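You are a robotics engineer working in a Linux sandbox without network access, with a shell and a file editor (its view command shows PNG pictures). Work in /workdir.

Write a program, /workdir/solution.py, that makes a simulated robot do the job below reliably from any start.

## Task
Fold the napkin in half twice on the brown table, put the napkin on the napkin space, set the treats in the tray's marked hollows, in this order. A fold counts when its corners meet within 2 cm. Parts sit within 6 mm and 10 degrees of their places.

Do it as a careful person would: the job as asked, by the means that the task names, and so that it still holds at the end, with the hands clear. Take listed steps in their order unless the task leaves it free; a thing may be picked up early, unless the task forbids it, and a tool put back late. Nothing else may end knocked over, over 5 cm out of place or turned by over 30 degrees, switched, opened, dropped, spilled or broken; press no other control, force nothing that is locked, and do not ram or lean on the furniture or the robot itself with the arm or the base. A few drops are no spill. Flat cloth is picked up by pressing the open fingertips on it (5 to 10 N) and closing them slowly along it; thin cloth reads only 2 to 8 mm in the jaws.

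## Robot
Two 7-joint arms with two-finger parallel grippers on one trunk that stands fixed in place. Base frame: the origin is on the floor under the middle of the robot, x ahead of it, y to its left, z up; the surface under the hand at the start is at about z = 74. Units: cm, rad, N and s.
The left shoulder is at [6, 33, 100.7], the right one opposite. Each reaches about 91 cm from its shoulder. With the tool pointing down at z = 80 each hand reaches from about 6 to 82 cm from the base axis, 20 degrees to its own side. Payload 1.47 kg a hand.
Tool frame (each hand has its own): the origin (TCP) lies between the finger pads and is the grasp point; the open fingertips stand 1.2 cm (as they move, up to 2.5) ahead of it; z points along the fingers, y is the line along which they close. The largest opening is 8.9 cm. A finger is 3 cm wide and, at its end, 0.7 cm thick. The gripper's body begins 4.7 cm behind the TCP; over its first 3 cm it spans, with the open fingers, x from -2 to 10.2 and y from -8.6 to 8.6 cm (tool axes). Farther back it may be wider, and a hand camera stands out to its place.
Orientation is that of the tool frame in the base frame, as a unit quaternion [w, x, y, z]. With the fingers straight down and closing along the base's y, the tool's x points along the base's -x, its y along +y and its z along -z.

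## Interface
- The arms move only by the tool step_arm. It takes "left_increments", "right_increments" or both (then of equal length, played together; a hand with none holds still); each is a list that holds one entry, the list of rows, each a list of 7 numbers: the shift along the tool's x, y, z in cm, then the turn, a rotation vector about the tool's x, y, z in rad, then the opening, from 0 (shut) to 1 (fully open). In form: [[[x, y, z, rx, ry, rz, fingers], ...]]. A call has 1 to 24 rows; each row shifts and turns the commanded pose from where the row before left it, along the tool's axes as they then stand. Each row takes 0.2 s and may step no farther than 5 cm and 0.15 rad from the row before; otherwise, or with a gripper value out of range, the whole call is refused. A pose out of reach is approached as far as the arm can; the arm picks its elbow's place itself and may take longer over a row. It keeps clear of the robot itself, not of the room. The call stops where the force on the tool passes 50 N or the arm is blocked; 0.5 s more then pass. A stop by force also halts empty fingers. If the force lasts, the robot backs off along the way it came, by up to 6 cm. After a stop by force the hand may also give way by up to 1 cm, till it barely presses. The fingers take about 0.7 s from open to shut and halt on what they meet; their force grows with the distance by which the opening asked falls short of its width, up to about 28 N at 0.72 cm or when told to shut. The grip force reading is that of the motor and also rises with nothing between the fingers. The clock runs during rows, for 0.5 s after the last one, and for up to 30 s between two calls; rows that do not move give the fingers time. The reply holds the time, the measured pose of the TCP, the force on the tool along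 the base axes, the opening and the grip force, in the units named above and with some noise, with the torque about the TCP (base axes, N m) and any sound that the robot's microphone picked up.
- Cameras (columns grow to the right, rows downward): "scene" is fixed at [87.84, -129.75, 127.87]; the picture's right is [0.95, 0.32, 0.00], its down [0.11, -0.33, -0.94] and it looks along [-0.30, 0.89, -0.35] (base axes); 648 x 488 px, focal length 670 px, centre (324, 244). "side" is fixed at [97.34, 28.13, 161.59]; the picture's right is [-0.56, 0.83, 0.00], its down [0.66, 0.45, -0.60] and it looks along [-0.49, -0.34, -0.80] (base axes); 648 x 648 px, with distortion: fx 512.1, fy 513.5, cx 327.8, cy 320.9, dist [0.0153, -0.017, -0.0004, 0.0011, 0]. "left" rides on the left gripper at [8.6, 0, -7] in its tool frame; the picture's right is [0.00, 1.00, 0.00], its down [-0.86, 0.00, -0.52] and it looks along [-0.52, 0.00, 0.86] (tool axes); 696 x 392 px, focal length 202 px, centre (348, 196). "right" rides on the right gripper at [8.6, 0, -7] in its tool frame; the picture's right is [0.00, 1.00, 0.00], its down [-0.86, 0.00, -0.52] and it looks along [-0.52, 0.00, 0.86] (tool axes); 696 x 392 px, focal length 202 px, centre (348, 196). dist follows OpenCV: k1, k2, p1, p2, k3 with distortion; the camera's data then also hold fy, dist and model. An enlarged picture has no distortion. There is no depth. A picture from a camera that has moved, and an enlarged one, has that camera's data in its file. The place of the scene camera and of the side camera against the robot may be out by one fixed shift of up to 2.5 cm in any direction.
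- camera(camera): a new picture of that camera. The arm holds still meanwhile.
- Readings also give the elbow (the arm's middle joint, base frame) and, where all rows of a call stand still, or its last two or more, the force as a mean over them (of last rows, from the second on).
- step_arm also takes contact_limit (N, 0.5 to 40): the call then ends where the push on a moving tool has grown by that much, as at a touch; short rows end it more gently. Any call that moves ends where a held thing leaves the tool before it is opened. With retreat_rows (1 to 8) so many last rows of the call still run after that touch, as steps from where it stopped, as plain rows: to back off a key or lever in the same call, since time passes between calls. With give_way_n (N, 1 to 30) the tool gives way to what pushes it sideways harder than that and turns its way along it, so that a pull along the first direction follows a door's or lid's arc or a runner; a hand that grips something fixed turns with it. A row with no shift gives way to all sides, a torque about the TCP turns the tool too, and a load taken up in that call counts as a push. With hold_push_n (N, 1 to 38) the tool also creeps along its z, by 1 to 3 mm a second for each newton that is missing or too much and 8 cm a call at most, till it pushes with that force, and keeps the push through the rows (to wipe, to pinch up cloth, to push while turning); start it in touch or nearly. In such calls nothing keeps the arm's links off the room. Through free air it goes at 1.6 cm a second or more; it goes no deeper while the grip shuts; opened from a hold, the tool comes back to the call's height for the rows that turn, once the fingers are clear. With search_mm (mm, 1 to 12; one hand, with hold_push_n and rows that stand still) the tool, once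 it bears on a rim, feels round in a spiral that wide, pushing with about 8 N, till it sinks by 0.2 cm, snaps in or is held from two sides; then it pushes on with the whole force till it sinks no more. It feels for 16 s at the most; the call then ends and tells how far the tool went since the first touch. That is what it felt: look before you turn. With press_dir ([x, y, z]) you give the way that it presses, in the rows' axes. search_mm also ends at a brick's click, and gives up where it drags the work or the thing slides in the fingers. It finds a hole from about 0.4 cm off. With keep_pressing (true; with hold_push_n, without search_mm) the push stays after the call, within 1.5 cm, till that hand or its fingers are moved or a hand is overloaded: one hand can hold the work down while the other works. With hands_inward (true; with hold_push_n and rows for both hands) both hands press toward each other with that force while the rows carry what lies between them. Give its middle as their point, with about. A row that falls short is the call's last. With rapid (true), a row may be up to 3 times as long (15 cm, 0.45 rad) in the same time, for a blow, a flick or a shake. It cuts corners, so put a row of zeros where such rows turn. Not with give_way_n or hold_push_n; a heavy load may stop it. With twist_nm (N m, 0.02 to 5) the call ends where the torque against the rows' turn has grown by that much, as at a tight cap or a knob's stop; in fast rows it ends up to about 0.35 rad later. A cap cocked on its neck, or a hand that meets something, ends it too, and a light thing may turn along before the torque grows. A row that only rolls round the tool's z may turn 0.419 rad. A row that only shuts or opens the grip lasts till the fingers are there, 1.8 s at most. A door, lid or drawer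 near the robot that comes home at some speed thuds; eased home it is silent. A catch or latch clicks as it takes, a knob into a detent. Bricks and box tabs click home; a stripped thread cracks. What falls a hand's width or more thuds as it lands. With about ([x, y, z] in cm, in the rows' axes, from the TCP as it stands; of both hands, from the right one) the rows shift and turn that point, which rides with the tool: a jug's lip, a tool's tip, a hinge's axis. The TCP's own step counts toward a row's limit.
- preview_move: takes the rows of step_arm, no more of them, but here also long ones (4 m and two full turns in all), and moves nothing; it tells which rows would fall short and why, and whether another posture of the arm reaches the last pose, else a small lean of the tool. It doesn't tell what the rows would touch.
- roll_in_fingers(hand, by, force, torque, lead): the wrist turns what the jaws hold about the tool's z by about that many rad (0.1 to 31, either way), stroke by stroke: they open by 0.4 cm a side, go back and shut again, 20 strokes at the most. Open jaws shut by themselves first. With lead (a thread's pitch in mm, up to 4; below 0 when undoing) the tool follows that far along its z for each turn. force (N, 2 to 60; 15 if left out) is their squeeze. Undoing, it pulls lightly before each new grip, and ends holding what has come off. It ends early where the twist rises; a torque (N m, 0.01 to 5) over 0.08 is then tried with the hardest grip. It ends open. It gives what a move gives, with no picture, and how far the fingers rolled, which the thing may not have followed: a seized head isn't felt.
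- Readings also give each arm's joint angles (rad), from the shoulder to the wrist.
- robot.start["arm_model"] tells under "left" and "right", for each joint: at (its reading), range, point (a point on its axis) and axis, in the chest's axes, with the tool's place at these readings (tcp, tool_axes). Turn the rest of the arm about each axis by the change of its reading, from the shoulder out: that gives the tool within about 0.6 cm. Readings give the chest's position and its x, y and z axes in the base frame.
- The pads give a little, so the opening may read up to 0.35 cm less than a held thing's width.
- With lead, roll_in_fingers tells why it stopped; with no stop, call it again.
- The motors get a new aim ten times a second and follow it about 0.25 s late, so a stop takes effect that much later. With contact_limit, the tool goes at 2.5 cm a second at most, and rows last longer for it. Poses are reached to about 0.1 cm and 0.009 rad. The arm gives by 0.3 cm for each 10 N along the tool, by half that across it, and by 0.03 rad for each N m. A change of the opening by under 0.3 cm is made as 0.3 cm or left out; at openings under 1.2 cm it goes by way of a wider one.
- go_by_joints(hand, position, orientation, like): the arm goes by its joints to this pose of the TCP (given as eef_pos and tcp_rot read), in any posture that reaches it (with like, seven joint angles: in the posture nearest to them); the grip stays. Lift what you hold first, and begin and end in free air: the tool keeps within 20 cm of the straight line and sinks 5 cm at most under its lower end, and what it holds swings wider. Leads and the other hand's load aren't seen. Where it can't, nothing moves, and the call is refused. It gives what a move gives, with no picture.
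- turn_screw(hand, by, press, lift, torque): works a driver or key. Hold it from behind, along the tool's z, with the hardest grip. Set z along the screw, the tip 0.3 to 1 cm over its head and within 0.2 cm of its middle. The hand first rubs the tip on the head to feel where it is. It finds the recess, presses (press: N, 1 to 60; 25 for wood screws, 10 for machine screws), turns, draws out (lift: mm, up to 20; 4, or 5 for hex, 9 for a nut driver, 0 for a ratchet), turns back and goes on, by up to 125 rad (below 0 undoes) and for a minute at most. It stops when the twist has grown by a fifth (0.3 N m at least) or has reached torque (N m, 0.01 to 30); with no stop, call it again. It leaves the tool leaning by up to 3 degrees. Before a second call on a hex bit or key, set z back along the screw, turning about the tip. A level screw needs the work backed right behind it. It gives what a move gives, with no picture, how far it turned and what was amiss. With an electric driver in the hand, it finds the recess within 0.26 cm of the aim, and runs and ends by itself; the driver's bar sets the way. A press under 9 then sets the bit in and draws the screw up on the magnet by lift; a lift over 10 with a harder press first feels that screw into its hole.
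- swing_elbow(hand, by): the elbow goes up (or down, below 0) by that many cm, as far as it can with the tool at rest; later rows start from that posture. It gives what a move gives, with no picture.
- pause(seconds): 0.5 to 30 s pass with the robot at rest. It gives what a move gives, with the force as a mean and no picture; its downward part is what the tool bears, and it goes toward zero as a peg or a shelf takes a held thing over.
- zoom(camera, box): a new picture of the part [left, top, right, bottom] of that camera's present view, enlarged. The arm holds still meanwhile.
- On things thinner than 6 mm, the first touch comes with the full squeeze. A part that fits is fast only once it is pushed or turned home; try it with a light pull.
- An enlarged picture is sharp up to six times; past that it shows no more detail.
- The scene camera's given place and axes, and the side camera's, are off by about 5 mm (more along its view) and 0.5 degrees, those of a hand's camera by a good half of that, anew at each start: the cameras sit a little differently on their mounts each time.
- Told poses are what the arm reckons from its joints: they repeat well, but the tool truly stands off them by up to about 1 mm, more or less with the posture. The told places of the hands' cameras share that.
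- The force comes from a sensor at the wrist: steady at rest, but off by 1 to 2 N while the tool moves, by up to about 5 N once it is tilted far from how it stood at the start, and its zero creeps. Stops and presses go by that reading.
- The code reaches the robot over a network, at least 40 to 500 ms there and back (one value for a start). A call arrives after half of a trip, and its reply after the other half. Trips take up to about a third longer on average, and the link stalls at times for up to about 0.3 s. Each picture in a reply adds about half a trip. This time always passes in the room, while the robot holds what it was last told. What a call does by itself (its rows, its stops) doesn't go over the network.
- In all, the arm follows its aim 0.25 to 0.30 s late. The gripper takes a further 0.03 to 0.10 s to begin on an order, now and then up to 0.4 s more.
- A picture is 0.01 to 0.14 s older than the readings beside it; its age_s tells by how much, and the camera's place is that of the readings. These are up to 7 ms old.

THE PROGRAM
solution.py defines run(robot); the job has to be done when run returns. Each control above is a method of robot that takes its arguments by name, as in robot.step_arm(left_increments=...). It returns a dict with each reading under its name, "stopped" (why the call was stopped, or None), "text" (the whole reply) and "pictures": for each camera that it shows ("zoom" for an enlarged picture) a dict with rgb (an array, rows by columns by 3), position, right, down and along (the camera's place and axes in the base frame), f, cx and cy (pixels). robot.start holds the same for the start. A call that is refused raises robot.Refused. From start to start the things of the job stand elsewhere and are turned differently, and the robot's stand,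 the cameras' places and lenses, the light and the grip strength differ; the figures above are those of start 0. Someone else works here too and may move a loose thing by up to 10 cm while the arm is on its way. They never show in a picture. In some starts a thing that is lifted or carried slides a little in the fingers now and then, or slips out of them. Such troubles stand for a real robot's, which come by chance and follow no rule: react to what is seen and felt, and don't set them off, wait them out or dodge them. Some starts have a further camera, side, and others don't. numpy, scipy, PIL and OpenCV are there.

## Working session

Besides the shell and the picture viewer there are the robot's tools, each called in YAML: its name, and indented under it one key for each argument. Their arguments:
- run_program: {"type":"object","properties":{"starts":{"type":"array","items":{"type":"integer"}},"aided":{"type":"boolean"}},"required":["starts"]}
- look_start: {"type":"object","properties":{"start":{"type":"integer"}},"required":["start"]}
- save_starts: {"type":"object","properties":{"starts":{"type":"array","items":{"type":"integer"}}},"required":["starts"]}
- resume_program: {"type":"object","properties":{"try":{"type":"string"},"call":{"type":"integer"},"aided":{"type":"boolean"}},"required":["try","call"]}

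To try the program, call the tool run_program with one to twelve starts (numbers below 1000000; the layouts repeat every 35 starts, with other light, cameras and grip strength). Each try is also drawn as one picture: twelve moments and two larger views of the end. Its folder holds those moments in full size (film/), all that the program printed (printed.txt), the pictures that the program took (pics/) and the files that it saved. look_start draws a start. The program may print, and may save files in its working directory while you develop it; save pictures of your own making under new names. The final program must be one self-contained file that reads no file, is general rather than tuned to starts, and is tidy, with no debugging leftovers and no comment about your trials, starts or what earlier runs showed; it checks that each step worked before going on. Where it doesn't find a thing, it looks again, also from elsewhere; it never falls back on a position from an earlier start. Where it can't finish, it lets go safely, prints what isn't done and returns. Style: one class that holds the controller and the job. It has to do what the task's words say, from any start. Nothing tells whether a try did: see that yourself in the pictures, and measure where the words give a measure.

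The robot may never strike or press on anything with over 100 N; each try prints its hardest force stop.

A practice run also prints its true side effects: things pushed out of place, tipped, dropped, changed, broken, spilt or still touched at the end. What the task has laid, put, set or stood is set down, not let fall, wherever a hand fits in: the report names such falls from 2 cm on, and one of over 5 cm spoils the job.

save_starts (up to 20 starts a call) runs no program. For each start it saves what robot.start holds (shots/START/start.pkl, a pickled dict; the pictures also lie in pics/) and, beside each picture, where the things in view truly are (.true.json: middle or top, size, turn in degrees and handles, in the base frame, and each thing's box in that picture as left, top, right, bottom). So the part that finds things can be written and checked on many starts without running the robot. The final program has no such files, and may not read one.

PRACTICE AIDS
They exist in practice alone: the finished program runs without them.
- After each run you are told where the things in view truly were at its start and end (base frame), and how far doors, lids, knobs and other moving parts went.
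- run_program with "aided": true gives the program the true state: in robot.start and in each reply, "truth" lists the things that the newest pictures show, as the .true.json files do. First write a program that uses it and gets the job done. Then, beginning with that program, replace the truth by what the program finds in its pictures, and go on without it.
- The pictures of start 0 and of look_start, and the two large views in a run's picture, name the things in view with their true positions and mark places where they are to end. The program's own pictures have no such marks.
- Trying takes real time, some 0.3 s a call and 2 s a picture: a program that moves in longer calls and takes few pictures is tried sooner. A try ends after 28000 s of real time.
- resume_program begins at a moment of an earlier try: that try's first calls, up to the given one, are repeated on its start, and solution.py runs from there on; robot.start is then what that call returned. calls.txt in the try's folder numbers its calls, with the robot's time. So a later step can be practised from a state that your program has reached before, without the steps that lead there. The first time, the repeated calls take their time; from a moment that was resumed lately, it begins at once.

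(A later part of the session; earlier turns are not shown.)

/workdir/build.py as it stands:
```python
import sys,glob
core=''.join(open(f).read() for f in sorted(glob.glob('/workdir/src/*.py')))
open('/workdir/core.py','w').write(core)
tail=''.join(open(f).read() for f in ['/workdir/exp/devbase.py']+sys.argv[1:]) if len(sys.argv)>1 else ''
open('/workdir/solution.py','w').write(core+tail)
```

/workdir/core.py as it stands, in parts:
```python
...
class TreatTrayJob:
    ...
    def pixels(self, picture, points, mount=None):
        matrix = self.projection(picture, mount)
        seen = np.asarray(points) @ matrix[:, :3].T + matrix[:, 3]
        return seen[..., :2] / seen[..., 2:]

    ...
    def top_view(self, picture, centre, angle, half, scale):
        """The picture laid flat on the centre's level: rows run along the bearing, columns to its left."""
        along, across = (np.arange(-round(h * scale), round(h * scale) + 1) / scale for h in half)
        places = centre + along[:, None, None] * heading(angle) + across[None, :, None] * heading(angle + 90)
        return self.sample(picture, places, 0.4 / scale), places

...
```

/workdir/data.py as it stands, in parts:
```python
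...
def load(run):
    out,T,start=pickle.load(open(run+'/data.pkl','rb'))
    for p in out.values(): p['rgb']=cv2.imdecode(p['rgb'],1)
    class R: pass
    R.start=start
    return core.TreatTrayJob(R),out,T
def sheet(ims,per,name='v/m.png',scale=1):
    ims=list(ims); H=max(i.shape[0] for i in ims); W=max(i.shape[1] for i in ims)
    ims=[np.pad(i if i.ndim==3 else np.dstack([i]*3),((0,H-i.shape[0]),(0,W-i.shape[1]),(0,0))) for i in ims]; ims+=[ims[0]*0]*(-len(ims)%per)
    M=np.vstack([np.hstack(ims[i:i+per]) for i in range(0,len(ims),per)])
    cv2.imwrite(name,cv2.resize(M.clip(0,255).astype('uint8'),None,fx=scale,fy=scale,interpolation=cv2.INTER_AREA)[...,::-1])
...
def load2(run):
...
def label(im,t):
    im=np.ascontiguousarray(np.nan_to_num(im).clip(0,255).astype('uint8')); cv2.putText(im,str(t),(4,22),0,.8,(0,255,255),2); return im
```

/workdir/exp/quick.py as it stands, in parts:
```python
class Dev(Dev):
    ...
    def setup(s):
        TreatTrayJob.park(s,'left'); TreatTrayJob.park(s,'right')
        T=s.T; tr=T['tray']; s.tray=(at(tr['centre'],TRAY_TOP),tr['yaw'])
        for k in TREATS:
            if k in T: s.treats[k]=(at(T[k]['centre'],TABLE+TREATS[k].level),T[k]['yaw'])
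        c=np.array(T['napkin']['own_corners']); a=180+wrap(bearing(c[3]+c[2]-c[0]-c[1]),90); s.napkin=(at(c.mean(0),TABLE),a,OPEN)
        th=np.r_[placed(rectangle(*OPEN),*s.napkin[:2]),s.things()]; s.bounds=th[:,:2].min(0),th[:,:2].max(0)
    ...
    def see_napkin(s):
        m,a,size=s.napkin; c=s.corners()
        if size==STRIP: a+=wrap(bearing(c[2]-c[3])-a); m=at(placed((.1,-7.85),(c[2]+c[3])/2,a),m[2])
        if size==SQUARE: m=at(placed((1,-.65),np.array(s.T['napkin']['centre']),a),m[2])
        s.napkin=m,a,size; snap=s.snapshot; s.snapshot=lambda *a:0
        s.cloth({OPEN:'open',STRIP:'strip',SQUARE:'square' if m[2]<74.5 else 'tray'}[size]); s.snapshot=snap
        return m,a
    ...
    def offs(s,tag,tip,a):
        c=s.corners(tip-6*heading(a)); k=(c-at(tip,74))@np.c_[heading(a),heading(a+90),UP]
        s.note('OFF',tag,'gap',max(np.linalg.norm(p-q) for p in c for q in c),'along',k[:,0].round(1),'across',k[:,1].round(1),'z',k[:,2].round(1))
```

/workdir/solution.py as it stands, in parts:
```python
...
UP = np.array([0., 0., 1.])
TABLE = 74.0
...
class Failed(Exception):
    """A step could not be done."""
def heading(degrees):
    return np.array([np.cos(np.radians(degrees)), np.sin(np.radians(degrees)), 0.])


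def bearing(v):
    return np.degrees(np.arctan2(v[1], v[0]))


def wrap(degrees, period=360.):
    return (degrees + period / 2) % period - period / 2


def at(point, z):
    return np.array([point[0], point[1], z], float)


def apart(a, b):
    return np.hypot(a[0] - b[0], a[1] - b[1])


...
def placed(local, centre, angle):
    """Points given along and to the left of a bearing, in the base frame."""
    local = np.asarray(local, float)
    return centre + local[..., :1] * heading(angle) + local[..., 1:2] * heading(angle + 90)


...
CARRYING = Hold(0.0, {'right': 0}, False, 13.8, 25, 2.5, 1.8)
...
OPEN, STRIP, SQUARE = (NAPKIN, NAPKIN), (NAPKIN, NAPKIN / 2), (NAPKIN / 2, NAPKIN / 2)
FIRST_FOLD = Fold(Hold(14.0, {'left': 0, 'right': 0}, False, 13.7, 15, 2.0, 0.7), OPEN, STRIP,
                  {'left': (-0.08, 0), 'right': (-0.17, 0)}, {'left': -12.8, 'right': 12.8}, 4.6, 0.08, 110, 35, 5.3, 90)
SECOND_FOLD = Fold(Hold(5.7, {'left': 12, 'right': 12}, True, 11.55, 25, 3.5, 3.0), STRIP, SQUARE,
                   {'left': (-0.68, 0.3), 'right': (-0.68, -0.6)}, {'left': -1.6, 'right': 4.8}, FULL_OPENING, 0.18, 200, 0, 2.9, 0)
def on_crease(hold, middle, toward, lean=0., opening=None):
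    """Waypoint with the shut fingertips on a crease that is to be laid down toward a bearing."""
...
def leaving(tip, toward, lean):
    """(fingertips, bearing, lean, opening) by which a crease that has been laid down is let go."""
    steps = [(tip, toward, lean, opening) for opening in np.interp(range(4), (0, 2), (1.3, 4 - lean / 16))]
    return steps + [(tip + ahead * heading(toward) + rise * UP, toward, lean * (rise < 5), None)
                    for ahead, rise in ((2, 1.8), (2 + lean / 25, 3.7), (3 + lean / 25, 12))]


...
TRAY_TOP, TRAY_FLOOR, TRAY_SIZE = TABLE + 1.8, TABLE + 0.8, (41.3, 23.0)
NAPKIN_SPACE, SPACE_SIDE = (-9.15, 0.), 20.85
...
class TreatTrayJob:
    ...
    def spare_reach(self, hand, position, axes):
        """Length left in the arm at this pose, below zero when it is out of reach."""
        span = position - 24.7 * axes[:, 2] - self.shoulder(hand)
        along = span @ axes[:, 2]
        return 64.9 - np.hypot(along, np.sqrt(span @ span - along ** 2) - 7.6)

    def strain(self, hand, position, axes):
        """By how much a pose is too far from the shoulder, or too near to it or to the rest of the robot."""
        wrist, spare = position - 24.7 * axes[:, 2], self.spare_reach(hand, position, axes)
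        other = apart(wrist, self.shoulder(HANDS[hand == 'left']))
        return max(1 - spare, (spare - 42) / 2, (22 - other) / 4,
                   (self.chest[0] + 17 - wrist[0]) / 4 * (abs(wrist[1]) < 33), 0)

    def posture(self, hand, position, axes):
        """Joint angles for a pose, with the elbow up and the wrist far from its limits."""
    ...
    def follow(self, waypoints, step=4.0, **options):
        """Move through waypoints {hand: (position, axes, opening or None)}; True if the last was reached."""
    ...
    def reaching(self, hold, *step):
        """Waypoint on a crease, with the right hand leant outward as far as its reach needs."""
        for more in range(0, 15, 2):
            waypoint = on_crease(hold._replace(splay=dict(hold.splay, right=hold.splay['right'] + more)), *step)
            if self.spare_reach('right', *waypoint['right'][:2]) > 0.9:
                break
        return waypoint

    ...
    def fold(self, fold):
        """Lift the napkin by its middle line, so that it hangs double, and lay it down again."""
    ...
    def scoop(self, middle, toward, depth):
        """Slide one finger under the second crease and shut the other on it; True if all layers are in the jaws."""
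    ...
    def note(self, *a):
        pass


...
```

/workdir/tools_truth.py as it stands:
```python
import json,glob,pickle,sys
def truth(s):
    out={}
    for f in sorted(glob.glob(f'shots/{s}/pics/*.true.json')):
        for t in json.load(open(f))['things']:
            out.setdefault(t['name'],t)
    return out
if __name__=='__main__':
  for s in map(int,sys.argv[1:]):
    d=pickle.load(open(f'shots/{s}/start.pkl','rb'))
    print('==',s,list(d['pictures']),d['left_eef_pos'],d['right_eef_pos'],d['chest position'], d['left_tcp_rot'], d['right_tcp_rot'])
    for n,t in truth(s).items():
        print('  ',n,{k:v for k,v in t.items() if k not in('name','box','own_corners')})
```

run_program:
  starts: [421,422,423,426,428,429,432,433,435,436,438,430]
  aided: false

```text
start 421: the program ran to its end; ended at 369 s after 186 calls; force stops 0; side effects: none; picture: runs/040_start421/film.png
truly, at the start (base frame, cm): napkin middle [60.2, 21.5, 74.2], its own corners [[44.2, 37.1, 74.0], [44.1, 6.0, 74.0], [76.0, 5.5, 74.1], [76.1, 37.4, 74.0]], 100% lying open; brown table top [66.0, 0.0, 74.0], turned -90.0 degrees; napkin space top [48.7, -19.2, 74.8], turned -96.0 degrees; wooden treat tray middle [47.8, -28.3, 74.9], turned -96.0 degrees; small milk bottle middle [67.2, -16.0, 79.2], turned 75.0 degrees; mince pie middle [55.4, 0.3, 75.4], turned 78.0 degrees; small orange middle [66.8, -49.7, 76.2], turned 23.0 degrees; small apple middle [85.2, -27.5, 76.4], turned -6.0 degrees; carrot middle [74.0, -5.0, 75.1], turned 7.0 degrees
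truly, at the end (base frame, cm): napkin middle [48.8, -19.4, 75.4], its own corners [[40.9, -26.5, 74.8], [41.4, -26.1, 74.9], [41.0, -25.9, 74.8], [41.4, -25.4, 75.0]], 21% lying open; brown table top [66.0, 0.0, 74.0], turned -90.0 degrees; napkin space top [48.7, -19.2, 74.8], turned -96.0 degrees; wooden treat tray middle [47.8, -28.3, 74.9], turned -96.0 degrees; small milk bottle middle [53.2, -38.5, 80.0], turned 2.0 degrees; mince pie middle [42.3, -37.4, 76.2], turned -54.0 degrees; small orange middle [52.4, -46.0, 77.0], turned 23.0 degrees; small apple middle [41.6, -44.8, 77.2], turned 2.0 degrees; carrot middle [47.5, -32.6, 75.9], turned -96.0 degrees
The napkin lies folded on its space and all treats sit in their hollows.

start 422: the program ran to its end; ended at 538 s after 282 calls; force stops 0; side effects: none; picture: runs/040_start422/film.png
truly, at the start (base frame, cm): napkin middle [47.8, 33.0, 74.2], its own corners [[34.8, 51.2, 74.0], [29.2, 20.7, 74.0], [60.5, 14.4, 74.1], [66.4, 45.8, 74.0]], 100% lying open; brown table top [61.0, 10.0, 74.0], turned -90.0 degrees; napkin space top [41.0, -12.1, 74.8], turned -93.0 degrees; wooden treat tray middle [40.5, -21.2, 74.9], turned -93.0 degrees; small milk bottle middle [46.3, 5.1, 79.2], turned 27.0 degrees; mince pie middle [66.3, -12.5, 75.4], turned 120.0 degrees; small orange middle [61.5, -43.0, 76.2], turned -112.0 degrees; small apple middle [70.4, -28.8, 76.4], turned -165.0 degrees; carrot middle [63.4, -1.3, 75.1], turned 2.0 degrees
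truly, at the end (base frame, cm): napkin middle [41.4, -12.5, 75.3], its own corners [[48.5, -20.0, 75.0], [48.3, -19.9, 75.0], [48.3, -20.1, 74.8], [47.3, -19.9, 75.1]], 20% lying open; brown table top [61.0, 10.0, 74.0], turned -90.0 degrees; napkin space top [41.0, -12.1, 74.8], turned -93.0 degrees; wooden treat tray middle [40.5, -21.2, 74.9], turned -93.0 degrees; small milk bottle middle [46.2, -31.1, 80.0], turned -14.0 degrees; mince pie middle [35.5, -30.7, 76.2], turned 5.0 degrees; small orange middle [61.5, -43.0, 76.2], turned -112.0 degrees; small apple middle [35.1, -37.9, 77.2], turned -79.0 degrees; carrot middle [40.2, -25.5, 76.0], turned -93.0 degrees
The orange: I cannot find it.
The orange: I cannot find it.
The orange: I cannot find it.
The carrot: I cannot find it.
The carrot: I cannot find it.
I cannot seat the carrot, the orange. Not done: set the treats in their hollows.

start 423: the program ran to its end; ended at 374 s after 211 calls; force stops 0; side effects: none; picture: runs/040_start423/film.png
truly, at the start (base frame, cm): napkin middle [44.7, 30.1, 74.2], its own corners [[27.3, 44.2, 74.0], [30.0, 13.2, 74.0], [61.9, 15.6, 74.1], [59.2, 47.4, 74.0]], 100% lying open; brown table top [61.0, 5.0, 74.0], turned -90.0 degrees; napkin space top [42.1, -15.2, 74.8], turned -92.0 degrees; wooden treat tray middle [41.8, -24.3, 74.9], turned -92.0 degrees; small milk bottle middle [68.8, -18.4, 79.2], turned 52.0 degrees; mince pie middle [59.8, -11.5, 75.4], turned -129.0 degrees; small orange middle [69.5, -33.1, 76.2], turned 64.0 degrees; small apple middle [73.4, 6.1, 76.4], turned -31.0 degrees; carrot middle [64.9, 1.6, 75.1], turned 8.0 degrees
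truly, at the end (base frame, cm): napkin middle [41.8, -15.1, 75.4], its own corners [[34.6, -22.3, 74.9], [34.9, -22.1, 74.8], [34.7, -22.0, 74.8], [34.6, -21.3, 74.9]], 20% lying open; brown table top [61.0, 5.0, 74.0], turned -90.0 degrees; napkin space top [42.1, -15.2, 74.8], turned -92.0 degrees; wooden treat tray middle [41.8, -24.3, 74.9], turned -92.0 degrees; small milk bottle middle [47.7, -34.2, 80.0], turned 28.0 degrees; mince pie middle [37.0, -34.1, 76.2], turned 117.0 degrees; small orange middle [47.3, -41.6, 77.3], turned 127.0 degrees; small apple middle [36.7, -41.2, 77.2], turned 13.0 degrees; carrot middle [41.8, -28.7, 75.9], turned -93.0 degrees
The napkin lies folded on its space and all treats sit in their hollows.

start 426: the program ran to its end; ended at 401 s after 195 calls; force stops 0; side effects: none; picture: runs/040_start426/film.png
truly, at the start (base frame, cm): napkin middle [46.8, 30.6, 74.2], its own corners [[32.1, 47.5, 74.0], [29.4, 16.5, 74.0], [61.3, 13.3, 74.1], [64.0, 45.1, 74.0]], 100% lying open; brown table top [61.0, 5.0, 74.0], turned -90.0 degrees; napkin space top [43.3, -34.4, 74.8], turned 94.0 degrees; wooden treat tray middle [42.7, -25.3, 74.9], turned 94.0 degrees; small milk bottle middle [65.0, -17.1, 79.2], turned -48.0 degrees; mince pie middle [49.6, 4.1, 75.4], turned 103.0 degrees; small orange middle [67.1, -28.0, 76.2], turned 45.0 degrees; small apple middle [72.4, -2.2, 76.4], turned 96.0 degrees; carrot middle [65.1, 0.5, 75.1], turned -9.0 degrees
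truly, at the end (base frame, cm): napkin middle [43.3, -34.4, 75.3], its own corners [[35.7, -42.0, 74.8], [37.7, -41.9, 74.9], [37.4, -42.5, 74.8], [35.9, -41.4, 74.9]], 21% lying open; brown table top [61.0, 5.0, 74.0], turned -90.0 degrees; napkin space top [43.3, -34.3, 74.8], turned 94.0 degrees; wooden treat tray middle [42.7, -25.2, 74.9], turned 94.0 degrees; small milk bottle middle [35.8, -16.1, 80.0], turned 16.0 degrees; mince pie middle [46.7, -15.3, 76.2], turned 146.0 degrees; small orange middle [35.5, -8.4, 77.0], turned 40.0 degrees; small apple middle [46.2, -7.9, 77.2], turned 103.0 degrees; carrot middle [42.6, -20.9, 76.0], turned -86.0 degrees
The napkin lies folded on its space and all treats sit in their hollows.

start 428: the program ran to its end; ended at 367 s after 175 calls; force stops 0; side effects: none; picture: runs/040_start428/film.png
truly, at the start (base frame, cm): napkin middle [52.6, 33.0, 74.2], its own corners [[36.1, 48.1, 74.0], [37.0, 17.0, 74.0], [68.9, 17.5, 74.1], [68.0, 49.4, 74.0]], 100% lying open; brown table top [61.0, 10.0, 74.0], turned -90.0 degrees; napkin space top [41.5, -7.9, 74.8], turned -89.0 degrees; wooden treat tray middle [41.7, -17.0, 74.9], turned -89.0 degrees; small milk bottle middle [73.7, -14.9, 79.2], turned -47.0 degrees; mince pie middle [62.7, -14.3, 75.4], turned -149.0 degrees; small orange middle [74.8, -29.2, 76.2], turned 154.0 degrees; small apple middle [75.5, 5.7, 76.4], turned 9.0 degrees; carrot middle [65.5, -0.8, 75.1], turned 36.0 degrees
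truly, at the end (base frame, cm): napkin middle [41.2, -8.0, 75.2], its own corners [[34.1, -15.1, 75.1], [34.1, -15.1, 74.8], [33.3, -15.1, 74.8], [34.6, -15.0, 75.1]], 22% lying open; brown table top [61.0, 10.0, 74.0], turned -90.0 degrees; napkin space top [41.5, -7.9, 74.8], turned -89.0 degrees; wooden treat tray middle [41.7, -17.0, 74.9], turned -89.0 degrees; small milk bottle middle [48.3, -26.5, 80.0], turned -114.0 degrees; mince pie middle [37.2, -26.5, 76.2], turned -98.0 degrees; small orange middle [48.4, -33.9, 77.0], turned 149.0 degrees; small apple middle [37.4, -34.1, 77.2], turned 58.0 degrees; carrot middle [41.9, -21.3, 75.9], turned 91.0 degrees
The napkin lies folded on its space and all treats sit in their hollows.

start 429: the program ran to its end; ended at 336 s after 184 calls; force stops 0; side effects: none; picture: runs/040_start429/film.png
truly, at the start (base frame, cm): napkin middle [44.9, 19.4, 74.2], its own corners [[28.6, 34.8, 74.0], [29.0, 3.7, 74.0], [60.9, 3.6, 74.1], [60.6, 35.6, 74.0]], 100% lying open; brown table top [61.0, -5.0, 74.0], turned -90.0 degrees; napkin space top [40.6, -24.9, 74.8], turned -90.0 degrees; wooden treat tray middle [40.7, -34.0, 74.9], turned -90.0 degrees; small milk bottle middle [58.3, -16.3, 79.2], turned -78.0 degrees; mince pie middle [67.8, -21.0, 75.4], turned -178.0 degrees; small orange middle [61.1, -39.9, 76.2], turned 114.0 degrees; small apple middle [58.9, -31.1, 76.4], turned -89.0 degrees; carrot middle [68.6, -6.7, 75.1], turned 22.0 degrees
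truly, at the end (base frame, cm): napkin middle [40.5, -25.2, 75.2], its own corners [[33.7, -33.4, 76.1], [32.7, -31.6, 75.2], [32.9, -32.2, 75.3], [34.2, -32.2, 75.9]], 22% lying open; brown table top [61.0, -5.0, 74.0], turned -90.0 degrees; napkin space top [40.6, -24.9, 74.8], turned -90.0 degrees; wooden treat tray middle [40.7, -34.0, 74.9], turned -90.0 degrees; small milk bottle middle [47.1, -43.8, 80.0], turned -150.0 degrees; mince pie middle [36.1, -43.6, 76.2], turned -112.0 degrees; small orange middle [47.1, -51.2, 77.0], turned 97.0 degrees; small apple middle [36.2, -51.2, 77.2], turned -42.0 degrees; carrot middle [40.9, -38.5, 75.9], turned -90.0 degrees
The napkin lies folded on its space and all treats sit in their hollows.

start 432: the program ran to its end; ended at 425 s after 204 calls; force stops 0; side effects: none; picture: runs/040_start432/film.png
truly, at the start (base frame, cm): napkin middle [48.8, 35.9, 74.2], its own corners [[31.1, 49.6, 74.0], [34.5, 18.6, 74.0], [66.4, 21.8, 74.1], [62.8, 53.5, 74.0]], 100% lying open; brown table top [66.0, 10.0, 74.0], turned -90.0 degrees; napkin space top [44.3, 1.4, 74.8], turned -89.0 degrees; wooden treat tray middle [44.5, -7.8, 74.9], turned -89.0 degrees; small milk bottle middle [81.0, -2.7, 79.2], turned -122.0 degrees; mince pie middle [78.7, -17.0, 75.4], turned -76.0 degrees; small orange middle [61.8, -37.7, 76.2], turned 35.0 degrees; small apple middle [66.8, -17.0, 76.4], turned 43.0 degrees; carrot middle [67.4, -1.9, 75.1], turned 27.0 degrees
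truly, at the end (base frame, cm): napkin middle [44.3, 1.3, 75.4], its own corners [[52.4, -5.0, 74.8], [51.6, -3.0, 75.1], [52.0, -4.3, 74.8], [51.1, -5.5, 74.8]], 21% lying open; brown table top [66.0, 10.0, 74.0], turned -90.0 degrees; napkin space top [44.3, 1.4, 74.8], turned -89.0 degrees; wooden treat tray middle [44.5, -7.8, 74.9], turned -89.0 degrees; small milk bottle middle [50.9, -17.3, 80.0], turned -84.0 degrees; mince pie middle [40.1, -17.6, 76.2], turned -1.0 degrees; small orange middle [51.2, -24.6, 77.0], turned 51.0 degrees; small apple middle [40.2, -24.7, 77.4], turned 108.0 degrees; carrot middle [44.5, -12.1, 76.0], turned 91.0 degrees
The napkin lies folded on its space and all treats sit in their hollows.

start 433: the program ran to its end; ended at 363 s after 197 calls; force stops 0; side effects: none; picture: runs/040_start433/film.png
truly, at the start (base frame, cm): napkin middle [45.9, 22.8, 74.2], its own corners [[30.1, 38.6, 74.0], [29.5, 7.5, 74.0], [61.5, 6.5, 74.1], [62.1, 38.5, 74.0]], 100% lying open; brown table top [61.0, 0.0, 74.0], turned -90.0 degrees; napkin space top [40.8, -21.6, 74.8], turned -90.0 degrees; wooden treat tray middle [40.9, -30.7, 74.9], turned -90.0 degrees; small milk bottle middle [57.3, -31.9, 79.2], turned -167.0 degrees; mince pie middle [74.8, -19.9, 75.4], turned 97.0 degrees; small orange middle [61.0, -40.3, 76.2], turned 40.0 degrees; small apple middle [59.8, -19.2, 76.4], turned -102.0 degrees; carrot middle [59.8, -5.9, 75.1], turned -30.0 degrees
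truly, at the end (base frame, cm): napkin middle [40.7, -22.1, 75.2], its own corners [[33.5, -29.4, 74.9], [33.6, -29.2, 74.9], [33.5, -30.1, 74.8], [33.4, -28.0, 75.4]], 22% lying open; brown table top [61.0, 0.0, 74.0], turned -90.0 degrees; napkin space top [40.8, -21.6, 74.8], turned -90.0 degrees; wooden treat tray middle [40.9, -30.7, 74.9], turned -90.0 degrees; small milk bottle middle [47.3, -40.3, 80.0], turned 129.0 degrees; mince pie middle [36.4, -40.3, 76.2], turned -12.0 degrees; small orange middle [47.1, -47.7, 77.0], turned -43.0 degrees; small apple middle [36.4, -47.6, 77.2], turned 148.0 degrees; carrot middle [41.2, -34.9, 75.9], turned -89.0 degrees
The napkin lies folded on its space and all treats sit in their hollows.

start 435: the program ran to its end; ended at 350 s after 173 calls; force stops 0; side effects: none; picture: runs/040_start435/film.png
truly, at the start (base frame, cm): napkin middle [39.1, 6.9, 74.2], its own corners [[22.5, 21.9, 74.0], [23.6, -9.2, 74.0], [55.5, -8.5, 74.1], [54.4, 23.4, 74.0]], 100% lying open; brown table top [56.0, -10.0, 74.0], turned -90.0 degrees; napkin space top [36.0, -37.2, 74.8], turned -83.0 degrees; wooden treat tray middle [37.1, -46.3, 74.9], turned -83.0 degrees; small milk bottle middle [46.3, -18.7, 79.2], turned 155.0 degrees; mince pie middle [57.1, -32.9, 75.4], turned 123.0 degrees; small orange middle [68.2, -50.3, 76.2], turned -140.0 degrees; small apple middle [69.5, -35.2, 76.4], turned -57.0 degrees; carrot middle [66.8, -19.1, 75.1], turned 7.0 degrees
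truly, at the end (base frame, cm): napkin middle [35.8, -37.4, 75.3], its own corners [[29.3, -45.8, 74.9], [30.5, -45.3, 74.9], [30.0, -45.4, 74.8], [29.2, -44.8, 75.0]], 22% lying open; brown table top [56.0, -10.0, 74.0], turned -90.0 degrees; napkin space top [36.0, -37.2, 74.8], turned -83.0 degrees; wooden treat tray middle [37.1, -46.3, 74.9], turned -83.0 degrees; small milk bottle middle [44.6, -55.1, 80.0], turned 85.0 degrees; mince pie middle [33.8, -56.6, 76.2], turned 42.0 degrees; small orange middle [45.5, -62.6, 77.0], turned -161.0 degrees; small apple middle [34.7, -64.0, 77.2], turned -126.0 degrees; carrot middle [37.6, -50.7, 75.9], turned -83.0 degrees
The napkin lies folded on its space and all treats sit in their hollows.

start 436: the program ran to its end; ended at 370 s after 182 calls; force stops 0; side effects: none; picture: runs/040_start436/film.png
truly, at the start (base frame, cm): napkin middle [44.7, 29.8, 74.2], its own corners [[27.1, 43.5, 74.0], [30.4, 12.6, 74.0], [62.2, 15.6, 74.1], [58.8, 47.4, 74.0]], 100% lying open; brown table top [61.0, 5.0, 74.0], turned -90.0 degrees; napkin space top [44.3, -13.7, 74.8], turned -96.0 degrees; wooden treat tray middle [43.3, -22.8, 74.9], turned -96.0 degrees; small milk bottle middle [76.5, -9.7, 79.2], turned 71.0 degrees; mince pie middle [64.0, -14.9, 75.4], turned -49.0 degrees; small orange middle [67.4, -25.2, 76.2], turned -72.0 degrees; small apple middle [75.0, -37.5, 76.4], turned 82.0 degrees; carrot middle [69.7, 2.3, 75.1], turned 9.0 degrees
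truly, at the end (base frame, cm): napkin middle [44.3, -14.1, 75.3], its own corners [[36.8, -21.6, 74.8], [36.3, -19.8, 74.9], [36.2, -20.6, 74.8], [37.0, -20.9, 74.9]], 22% lying open; brown table top [61.0, 5.0, 74.0], turned -90.0 degrees; napkin space top [44.3, -13.7, 74.8], turned -96.0 degrees; wooden treat tray middle [43.3, -22.8, 74.9], turned -96.0 degrees; small milk bottle middle [48.6, -32.9, 80.0], turned 99.0 degrees; mince pie middle [37.7, -31.8, 76.2], turned 16.0 degrees; small orange middle [47.8, -40.4, 77.0], turned -90.0 degrees; small apple middle [37.1, -39.1, 77.2], turned 153.0 degrees; carrot middle [43.0, -27.4, 75.9], turned -96.0 degrees
The napkin lies folded on its space and all treats sit in their hollows.

start 438: the program ran to its end; ended at 367 s after 180 calls; force stops 0; side effects: none; picture: runs/040_start438/film.png
truly, at the start (base frame, cm): napkin middle [42.7, 30.2, 74.2], its own corners [[23.0, 40.9, 74.0], [31.4, 10.9, 74.0], [62.3, 19.1, 74.1], [53.7, 49.9, 74.0]], 100% lying open; brown table top [56.0, 5.0, 74.0], turned -90.0 degrees; napkin space top [37.4, -9.1, 74.8], turned -85.0 degrees; wooden treat tray middle [38.1, -18.2, 74.9], turned -85.0 degrees; small milk bottle middle [69.4, -10.7, 79.2], turned -25.0 degrees; mince pie middle [66.5, -23.6, 75.4], turned 91.0 degrees; small orange middle [62.7, -36.8, 76.2], turned -39.0 degrees; small apple middle [59.6, -9.9, 76.4], turned 60.0 degrees; carrot middle [57.7, 1.5, 75.1], turned -1.0 degrees; green greeting card middle [82.0, 33.0, 79.3], turned -96.0 degrees; blue greeting card middle [82.0, 17.0, 79.3], turned -81.0 degrees; red greeting card middle [82.0, 49.0, 79.3], turned -76.0 degrees
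truly, at the end (base frame, cm): napkin middle [37.2, -9.4, 75.4], its own corners [[30.8, -17.5, 75.7], [30.7, -17.0, 75.6], [30.7, -17.2, 75.3], [31.3, -16.7, 76.5]], 21% lying open; brown table top [56.0, 5.0, 74.0], turned -90.0 degrees; napkin space top [37.4, -9.1, 74.8], turned -85.0 degrees; wooden treat tray middle [38.1, -18.2, 74.9], turned -85.0 degrees; small milk bottle middle [45.2, -27.3, 80.0], turned -96.0 degrees; mince pie middle [34.2, -28.1, 76.2], turned -133.0 degrees; small orange middle [45.8, -34.8, 77.0], turned -38.0 degrees; small apple middle [34.8, -35.4, 77.2], turned 112.0 degrees; carrot middle [38.5, -22.5, 75.9], turned -86.0 degrees
The napkin lies folded on its space and all treats sit in their hollows.

start 430: the program ran to its end; ended at 348 s after 189 calls; force stops 0; side effects: none; picture: runs/040_start430/film.png
truly, at the start (base frame, cm): napkin middle [58.2, 27.3, 74.2], its own corners [[43.1, 43.8, 74.0], [41.2, 12.5, 74.0], [73.1, 10.9, 74.0], [75.1, 42.1, 74.0]], 100% lying open; brown table top [66.0, 5.0, 74.0], turned -90.0 degrees; napkin space top [50.8, -20.9, 74.8], turned -99.0 degrees; wooden treat tray middle [49.4, -29.9, 74.9], turned -99.0 degrees; small milk bottle middle [70.4, -34.9, 79.2], turned 169.0 degrees; mince pie middle [56.3, -0.7, 75.4], turned -111.0 degrees; small orange middle [72.4, -21.4, 76.2], turned -67.0 degrees; small apple middle [69.4, -11.2, 76.4], turned -137.0 degrees; carrot middle [72.3, 5.8, 75.2], turned -1.0 degrees
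truly, at the end (base frame, cm): napkin middle [50.9, -21.6, 75.3], its own corners [[42.8, -28.1, 74.8], [42.7, -27.4, 74.9], [42.7, -27.8, 74.8], [42.4, -26.7, 74.9]], 22% lying open; brown table top [66.0, 5.0, 74.0], turned -90.0 degrees; napkin space top [50.8, -20.9, 74.8], turned -99.0 degrees; wooden treat tray middle [49.4, -29.9, 74.9], turned -99.0 degrees; small milk bottle middle [54.2, -40.3, 80.0], turned 102.0 degrees; mince pie middle [43.6, -38.7, 76.2], turned -91.0 degrees; small orange middle [53.0, -47.8, 77.0], turned -84.0 degrees; small apple middle [42.3, -46.0, 77.2], turned -176.0 degrees; carrot middle [49.0, -34.2, 75.9], turned -99.0 degrees
The napkin lies folded on its space and all treats sit in their hollows.
```

```bash
cd /workdir
ls runs/040_start422 ; cat runs/040_start422/printed.txt; sed -n 1,5p runs/040_start422/calls.txt; ls runs/040_start422/pics | wc -l; ls runs/040_start422/pics | head -30; cat data.py
```

```text
calls.txt
film
film.png
pics
printed.txt
solution.py
The orange: I cannot find it.
The orange: I cannot find it.
The orange: I cannot find it.
The carrot: I cannot find it.
The carrot: I cannot find it.
I cannot seat the carrot, the orange. Not done: set the treats in their hollows.
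1 3.7 s go_by_joints
2 4.8 s step_arm
3 8.8 s go_by_joints
4 9.0 s zoom
5 12.8 s go_by_joints
212
000_left.json
000_left.png
000_right.json
000_right.png
000_scene.json
000_scene.png
000_side.json
000_side.png
005_zoom.json
005_zoom.png
007_zoom.json
007_zoom.png
010_zoom.json
010_zoom.png
012_zoom.json
012_zoom.png
015_zoom.json
015_zoom.png
020_zoom.json
020_zoom.png
023_zoom.json
023_zoom.png
025_zoom.json
025_zoom.png
028_zoom.json
028_zoom.png
030_zoom.json
030_zoom.png
033_zoom.json
033_zoom.png
import pickle,cv2,numpy as np,importlib,sys
sys.path.insert(0,'/workdir')
import core
def load(run):
    out,T,start=pickle.load(open(run+'/data.pkl','rb'))
    for p in out.values(): p['rgb']=cv2.imdecode(p['rgb'],1)
    class R: pass
    R.start=start
    return core.TreatTrayJob(R),out,T
def sheet(ims,per,name='v/m.png',scale=1):
    ims=list(ims); H=max(i.shape[0] for i in ims); W=max(i.shape[1] for i in ims)
    ims=[np.pad(i if i.ndim==3 else np.dstack([i]*3),((0,H-i.shape[0]),(0,W-i.shape[1]),(0,0))) for i in ims]; ims+=[ims[0]*0]*(-len(ims)%per)
    M=np.vstack([np.hstack(ims[i:i+per]) for i in range(0,len(ims),per)])
    cv2.imwrite(name,cv2.resize(M.clip(0,255).astype('uint8'),None,fx=scale,fy=scale,interpolation=cv2.INTER_AREA)[...,::-1])
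import glob,json,re
from tools_truth import truth
def load2(run):
    s=int(run.split('start')[1]); calls={}
    for l in open(run+'/calls.txt'):
        m=re.match(r'\s*(\d+)',l)
        if m: calls[int(m[1])]=l
    pics=[]
    for f in sorted(glob.glob(run+'/pics/*_zoom.json')):
        d=json.load(open(f)); p={k:(np.array(v) if isinstance(v,list) else v) for k,v in d.items()}
        p['rgb']=cv2.imread(f[:-4]+'png')[...,::-1].copy(); p['n']=int(f.split('/')[-1][:3]); pics.append(p)
    class R: pass
    R.start=pickle.load(open('shots/0/start.pkl','rb'))
    return core.TreatTrayJob(R),pics,truth(s%35) if s%35<20 else None
def each():
    for s,(r,m) in sorted(pickle.load(open('mounts.pkl','rb')).items()):
        j,P,T=load2(r); j.mount=m
        for p,h in zip(P,'left right left left left right right right right right right right right right'.split()): p['hand']=h
        yield s,j,P,T
def pics(run):
    """zoom pictures of a Dev run by call number"""
    j,P,T=load2(run); out={}
    cams=[l.split() for l in open(run+'/cams.txt')]
    P=[p for p in P if p['rgb'].shape[:2]==(392,696)]
    for p,c in zip(P,cams):
        p['hand']=c[1]; j.mount[c[1]]=np.array(c[2:],float); out[int(c[0])]=p
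    return j,out
def label(im,t):
    im=np.ascontiguousarray(np.nan_to_num(im).clip(0,255).astype('uint8')); cv2.putText(im,str(t),(4,22),0,.8,(0,255,255),2); return im
```

View /workdir/runs/040_start422/film.png

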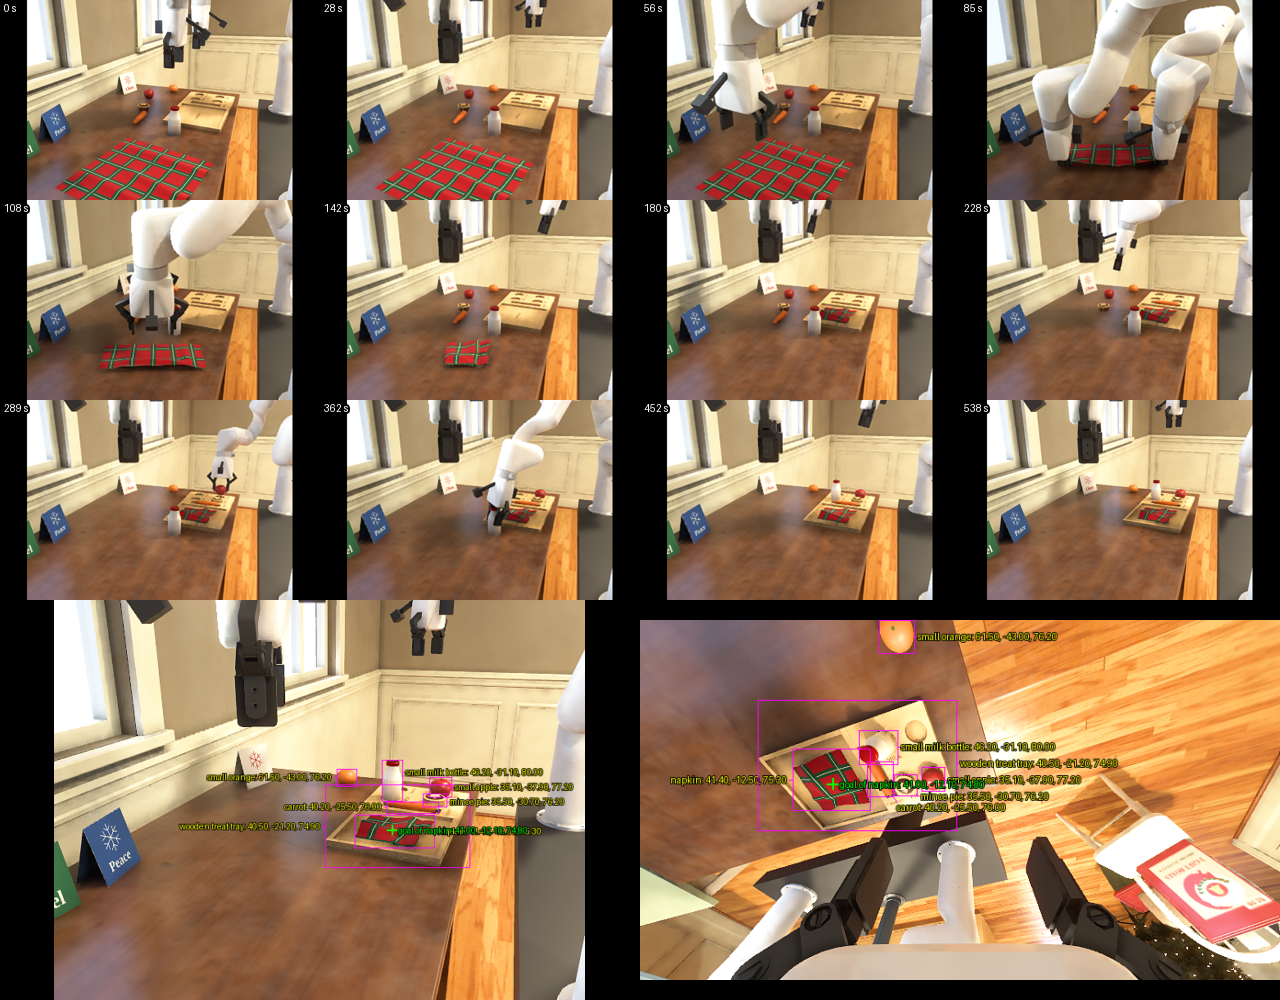

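```bash
cd /workdir && cat t6.py; python - <<'E'
from data import *
j,P,T=load2('runs/040_start422')
P=[p for p in P if p['rgb'].shape[:2]==(392,696)]
print(len(P),[p['n'] for p in P])
ims=[]
o=np.array([61.5,-43,76.2]); c=np.array([40.2,-25.5,76.])
for p in P:
    p['hand']='right'
    for k,x in (('o',o),('c',c)):
        u=j.pixels(p,x)
        d=(x-p['position'])@p['along']
        if d>0 and 20<u[0]<676 and 20<u[1]<372 and d<50 and (k=='o' or p['n']>150):
            v,_=j.top_view(p,x,0,(8,8),10); ims.append((k,label(v,p['n'])))
sheet([i for k,i in ims if k=='o'][:20]+[i for k,i in ims if k=='c'][:30],10)
E
```

```text
import data,core,numpy as np,glob,re
from core import *
from tools_truth import truth
np.set_printoptions(precision=2,suppress=True,linewidth=200)
N=dict(milk='small milk bottle',pie='mince pie',orange='small orange',apple='small apple',carrot='carrot')
for r in sorted(glob.glob('runs/023_*')):
    s=int(r.split('start')[1]); j,P=data.pics(r); T=truth(s%35); ks=sorted(P)
    j.find_tray(P[24],(50,-25),32)
    c=np.array(T['napkin']['own_corners']); j.spread=(c.mean(0),bearing(c[3]-c[0]))
    out=[]
    for n in (24,26,28,30):
        f=j.note_treats(P[n],(66,-20))
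        out.append(''.join((k[0] if apart(j.treats[k][0],T[N[k]]['centre'])<.8 else k[0].upper()+'!') for k in sorted(f)))
    ins=[int(l.split('|')[0]) for l in open(r+'/log.txt') if ' sits ' in l]
    res=[]
    for n in sorted(set(ins))[-2:]:
        j.seated=set(TREATS); j.find_tray(P[n],j.tray[0],14)
        x=''
        for k in TREATS:
            f=j.find_treat(P[n],k,j.hollow(k,0),3,TRAY_FLOOR); x+=' %s %s'%(k[0],'-' if not f else '%.2f'%apart(f[0],j.hollow(k,0)))
        res.append(x)
    print(s,out,res)
102 [5, 7, 10, 12, 15, 20, 23, 25, 28, 30, 33, 35, 41, 43, 60, 67, 68, 83, 86, 88, 103, 106, 108, 110, 114, 119, 127, 129, 131, 133, 136, 139, 144, 152, 154, 156, 158, 160, 164, 168, 176, 179, 181, 183, 185, 187, 189, 192, 194, 196, 198, 200, 203, 205, 207, 209, 212, 217, 224, 227, 229, 231, 233, 235, 237, 239, 242, 244, 246, 248, 250, 252, 254, 257, 259, 261, 263, 265, 267, 269, 272, 274, 276, 278, 280, 283, 286, 289, 291, 293, 295, 297, 299, 301, 304, 307, 310, 312, 314, 316, 318, 320]
```

View /workdir/v/m.png

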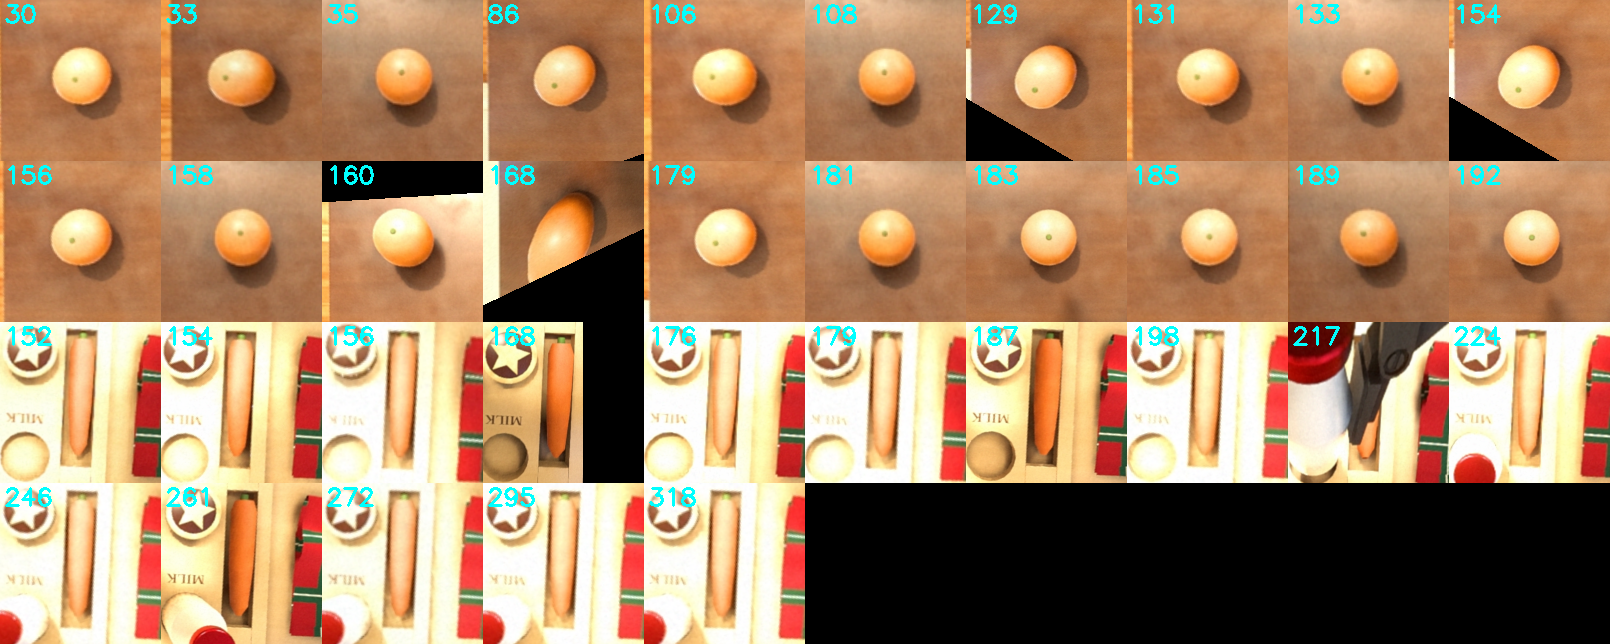

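```bash
cd /workdir && cat > exp/drag.py <<'E'
def dragging(start,toward,end,direction,H,L=9.):
    f=heading(direction); pre=at(end-15*f,TABLE); start=at(start,TABLE); d=apart(start,pre)
    a=start+.3*d*heading((toward+bearing(pre-start)%360)/2); b=pre-.35*d*f
    pts=[(1-t)**3*start+3*(1-t)**2*t*a+3*(1-t)*t*t*b+t**3*pre for t in np.linspace(0,1,60)]+[pre+s*f for s in np.linspace(.5,15,30)]
    th=toward; steps=[]; last=start; acc=0
    for p,q in zip(pts,pts[1:]):
        v=q-p; th+=np.degrees(v@heading(th+90)/L); acc+=np.linalg.norm(v); left=(at(end,TABLE)-q)@f
        if acc>1.5 or q is pts[-1]:
            acc=0; w=np.interp(left,(2,12),(1,0))
            steps.append((at(q,TABLE+np.interp(left,(0,2,9,19,25),(2.3,2.6,H,H,1.5))),th+w*wrap(direction-th),np.interp(left,(6,16),(25,40))))
    return steps+[(end+1.17*UP,steps[-1][1],25)]
class Dev(Dev):
    H=4.5; side=0
    def park(s,h):
        if s.napkin[2]==SQUARE: TreatTrayJob.park(s,h)
    def move_napkin(self):
        for attempt in range(3):
            middle,toward=self.napkin[:2] if attempt==0 else self.see_napkin()
            middle=placed((0,self.side),middle,toward)
            if self.scoop(middle,toward,3.2+.4*attempt): break
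        else: raise Failed('no scoop')
        space=at(placed(NAPKIN_SPACE,*self.tray),TRAY_FLOOR); d=270+wrap(self.tray[1]-270,180)
        steps=dragging(placed((4.8,0),middle,toward),toward,placed((5.2,self.side-.55),space,d),d,self.H)
        n=len(steps); cuts=[0,n-15,n-11,n-5,n]
        for a,b in zip(cuts,cuts[1:]):
            self.follow([self.reaching(CARRYING,*st) for st in steps[a:b]],step=2.2)
            self.offs('d%d'%a,steps[b-1][0],steps[b-1][1])
        self.follow([self.reaching(CARRYING, *step) for step in leaving(*steps[-1])])
        self.napkin=at(space,TRAY_FLOOR+.2),steps[-1][1],SQUARE
        self.see_napkin()
        self.note('landed',(np.array(self.T['napkin']['centre'])-space)@np.c_[heading(d),heading(d+90)])
@guarded
def run(j):
    k=j.start_no//35%2; j.H=(4.,7.)[k]; j.side=.7
    j.note('VAR',k); j.setup(); j.fold(FIRST_FOLD); j.fold(SECOND_FOLD); j.move_napkin(); print(k,*j.gaps)
E
python build.py exp/quick.py exp/drag.py && python - <<'E'
import numpy as np,pickle
import solution as S
from solution import *
class R: start=pickle.load(open('shots/0/start.pkl','rb'))
j=TreatTrayJob(R)
st=dragging(np.array([38,11,74.]),200,np.array([46,-27,74.8]),266,4)
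for s in st:
    p,a,_=on_crease(CARRYING,*s)['right']; print(s[0],'%.0f %.0f'%s[1:],'%.1f %.1f'%(j.strain('right',p,a),j.spare_reach('right',p,a)),j.posture('right',p,a))
E
```

```text
[37.55  9.26 75.5 ] 209 40 0.0 32.8 [-1.09 -0.81  2.01  2.47 -0.64 -0.41 -0.12]
[37.66  7.48 75.5 ] 219 40 0.0 35.0 [-1.16 -0.87  1.97  2.52 -0.7  -0.67 -0.24]
[38.1   6.03 75.5 ] 228 40 0.0 36.1 [ 1.06  0.44 -0.16  2.63  0.   -0.62 -1.46]
[38.78  4.56 75.5 ] 237 40 0.0 36.7 [ 0.77  0.43 -0.05  2.64 -0.33 -0.64 -1.5 ]
[39.65  3.06 75.5 ] 246 40 0.0 36.6 [ 0.47  0.45  0.06  2.58 -0.7  -0.6  -1.5 ]
[40.66  1.54 75.5 ] 256 40 0.0 35.6 [ 2.77 -0.63 -2.3   2.6  -0.43 -0.32 -2.18]
[41.74 -0.01 75.5 ] 264 40 0.0 34.0 [ 2.23 -1.32 -1.93  2.39 -1.61  0.45 -1.63]
[42.86 -1.59 75.5 ] 272 40 0.0 31.9 [ 2.18 -1.37 -1.89  2.35 -1.37  0.54 -2.  ]
[43.94 -3.19 76.08] 278 40 0.0 29.9 [0.27 0.34 0.16 2.31 1.2  0.66 2.38]
[44.95 -4.82 76.73] 283 40 0.0 28.2 [0.26 0.35 0.11 2.26 1.08 0.76 2.38]
[45.82 -6.47 77.39] 285 40 0.0 26.9 [0.24 0.36 0.07 2.22 1.   0.83 2.38]
[46.5  -8.15 78.  ] 287 40 0.0 26.2 [0.22 0.35 0.04 2.2  0.96 0.88 2.37]
[46.93 -9.86 78.  ] 286 40 0.0 26.2 [0.2  0.35 0.02 2.2  0.94 0.9  2.35]
[ 47.07 -11.6   78.  ] 284 39 0.0 27.0 [0.18 0.33 0.01 2.23 0.94 0.89 2.36]
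[ 46.94 -13.53  78.  ] 281 36 0.0 28.4 [ 0.18  0.28 -0.    2.29  0.93  0.83  2.4 ]
[ 46.8  -15.53  78.  ] 277 33 0.0 29.8 [ 0.18  0.23 -0.02  2.34  0.91  0.78  2.45]
[ 46.66 -17.52  78.  ] 273 30 0.0 31.1 [ 0.17  0.19 -0.02  2.39  0.88  0.72  2.51]
[ 46.52 -19.52  77.7 ] 270 27 0.0 31.9 [-1.21  0.58  1.27  2.48 -0.18  0.47 -2.97]
[ 46.42 -21.01  77.4 ] 268 25 0.0 32.3 [-1.23  0.53  1.27  2.5  -0.16  0.46 -2.97]
[ 46.28 -23.01  77.  ] 267 25 -0.0 32.8 [-1.29  0.55  1.27  2.51 -0.19  0.46 -2.97]
[ 46.14 -25.    76.6 ] 266 25 -0.0 33.0 [-1.35  0.57  1.27  2.52 -0.24  0.47 -2.97]
[ 46.03 -26.5   76.38] 266 25 -0.0 32.9 [-1.39  0.6   1.27  2.52 -0.29  0.49 -2.97]
[ 46.  -27.   76.3] 266 25 -0.0 32.9 [-1.41  0.61  1.27  2.51 -0.31  0.5  -2.97]
[ 46.   -27.    75.97] 266 25 -0.0 32.9 [-1.39  0.61  1.25  2.51 -0.31  0.49 -2.97]
```

```bash
cd /workdir && sed -i 's/^def dragging/CARRYING=CARRYING._replace(back_to_back=True)\ndef dragging/' exp/drag.py && python build.py exp/quick.py exp/drag.py && python - <<'E'
import numpy as np,pickle
import solution as S
from solution import *
class R: start=pickle.load(open('shots/0/start.pkl','rb'))
j=TreatTrayJob(R); print(R.start['arm_model']['right']['range'])
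st=dragging(np.array([38,11,74.]),200,np.array([46,-27,74.8]),266,4)
for s in st[::2]:
    p,a,_=on_crease(CARRYING,*s)['right']; print(s[0],'%.0f %.0f'%s[1:],'%.1f %.1f'%(j.strain('right',p,a),j.spare_reach('right',p,a)),j.posture('right',p,a))
E
```

```text
[[-3.05433, 3.05433], [-2.02458, 2.05949], [-3.05433, 3.05433], [-0.05236, 3.15905], [-3.05433, 3.05433], [-1.65806, 3.10669], [-3.05433, 3.05433]]
[37.55  9.26 75.5 ] 209 40 0.0 32.8 [ 0.92  0.58  0.38  2.34  1.1  -0.7   1.06]
[38.1   6.03 75.5 ] 228 40 0.0 36.1 [ 1.87  0.52 -0.85  2.32  2.58  0.26 -0.59]
[39.65  3.06 75.5 ] 246 40 0.0 36.6 [ 0.83  0.29 -0.02  2.37  2.27  0.3  -0.98]
[41.74 -0.01 75.5 ] 264 40 0.0 34.0 [ 0.31  0.31  0.31  2.39  1.6   0.43 -0.82]
[43.94 -3.19 76.08] 278 40 0.0 29.9 [ 0.05  0.36  0.4   2.31  1.12  0.6  -0.72]
[45.82 -6.47 77.39] 285 40 0.0 26.9 [-0.04  0.38  0.37  2.23  0.9   0.75 -0.7 ]
[46.93 -9.86 78.  ] 286 40 0.0 26.2 [-0.08  0.36  0.32  2.21  0.84  0.83 -0.72]
[ 46.94 -13.53  78.  ] 281 36 0.0 28.4 [-0.07  0.28  0.25  2.3   0.86  0.78 -0.7 ]
[ 46.66 -17.52  78.  ] 273 30 0.0 31.1 [-0.03  0.19  0.18  2.4   0.84  0.69 -0.6 ]
[ 46.42 -21.01  77.4 ] 268 25 0.0 32.3 [-0.02  0.15  0.14  2.45  0.76  0.62 -0.5 ]
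[ 46.14 -25.    76.6 ] 266 25 -0.0 33.0 [-0.08  0.15  0.1   2.47  0.77  0.62 -0.57]
[ 46.  -27.   76.3] 266 25 -0.0 32.9 [-0.11  0.16  0.08  2.47  0.76  0.64 -0.61]
```

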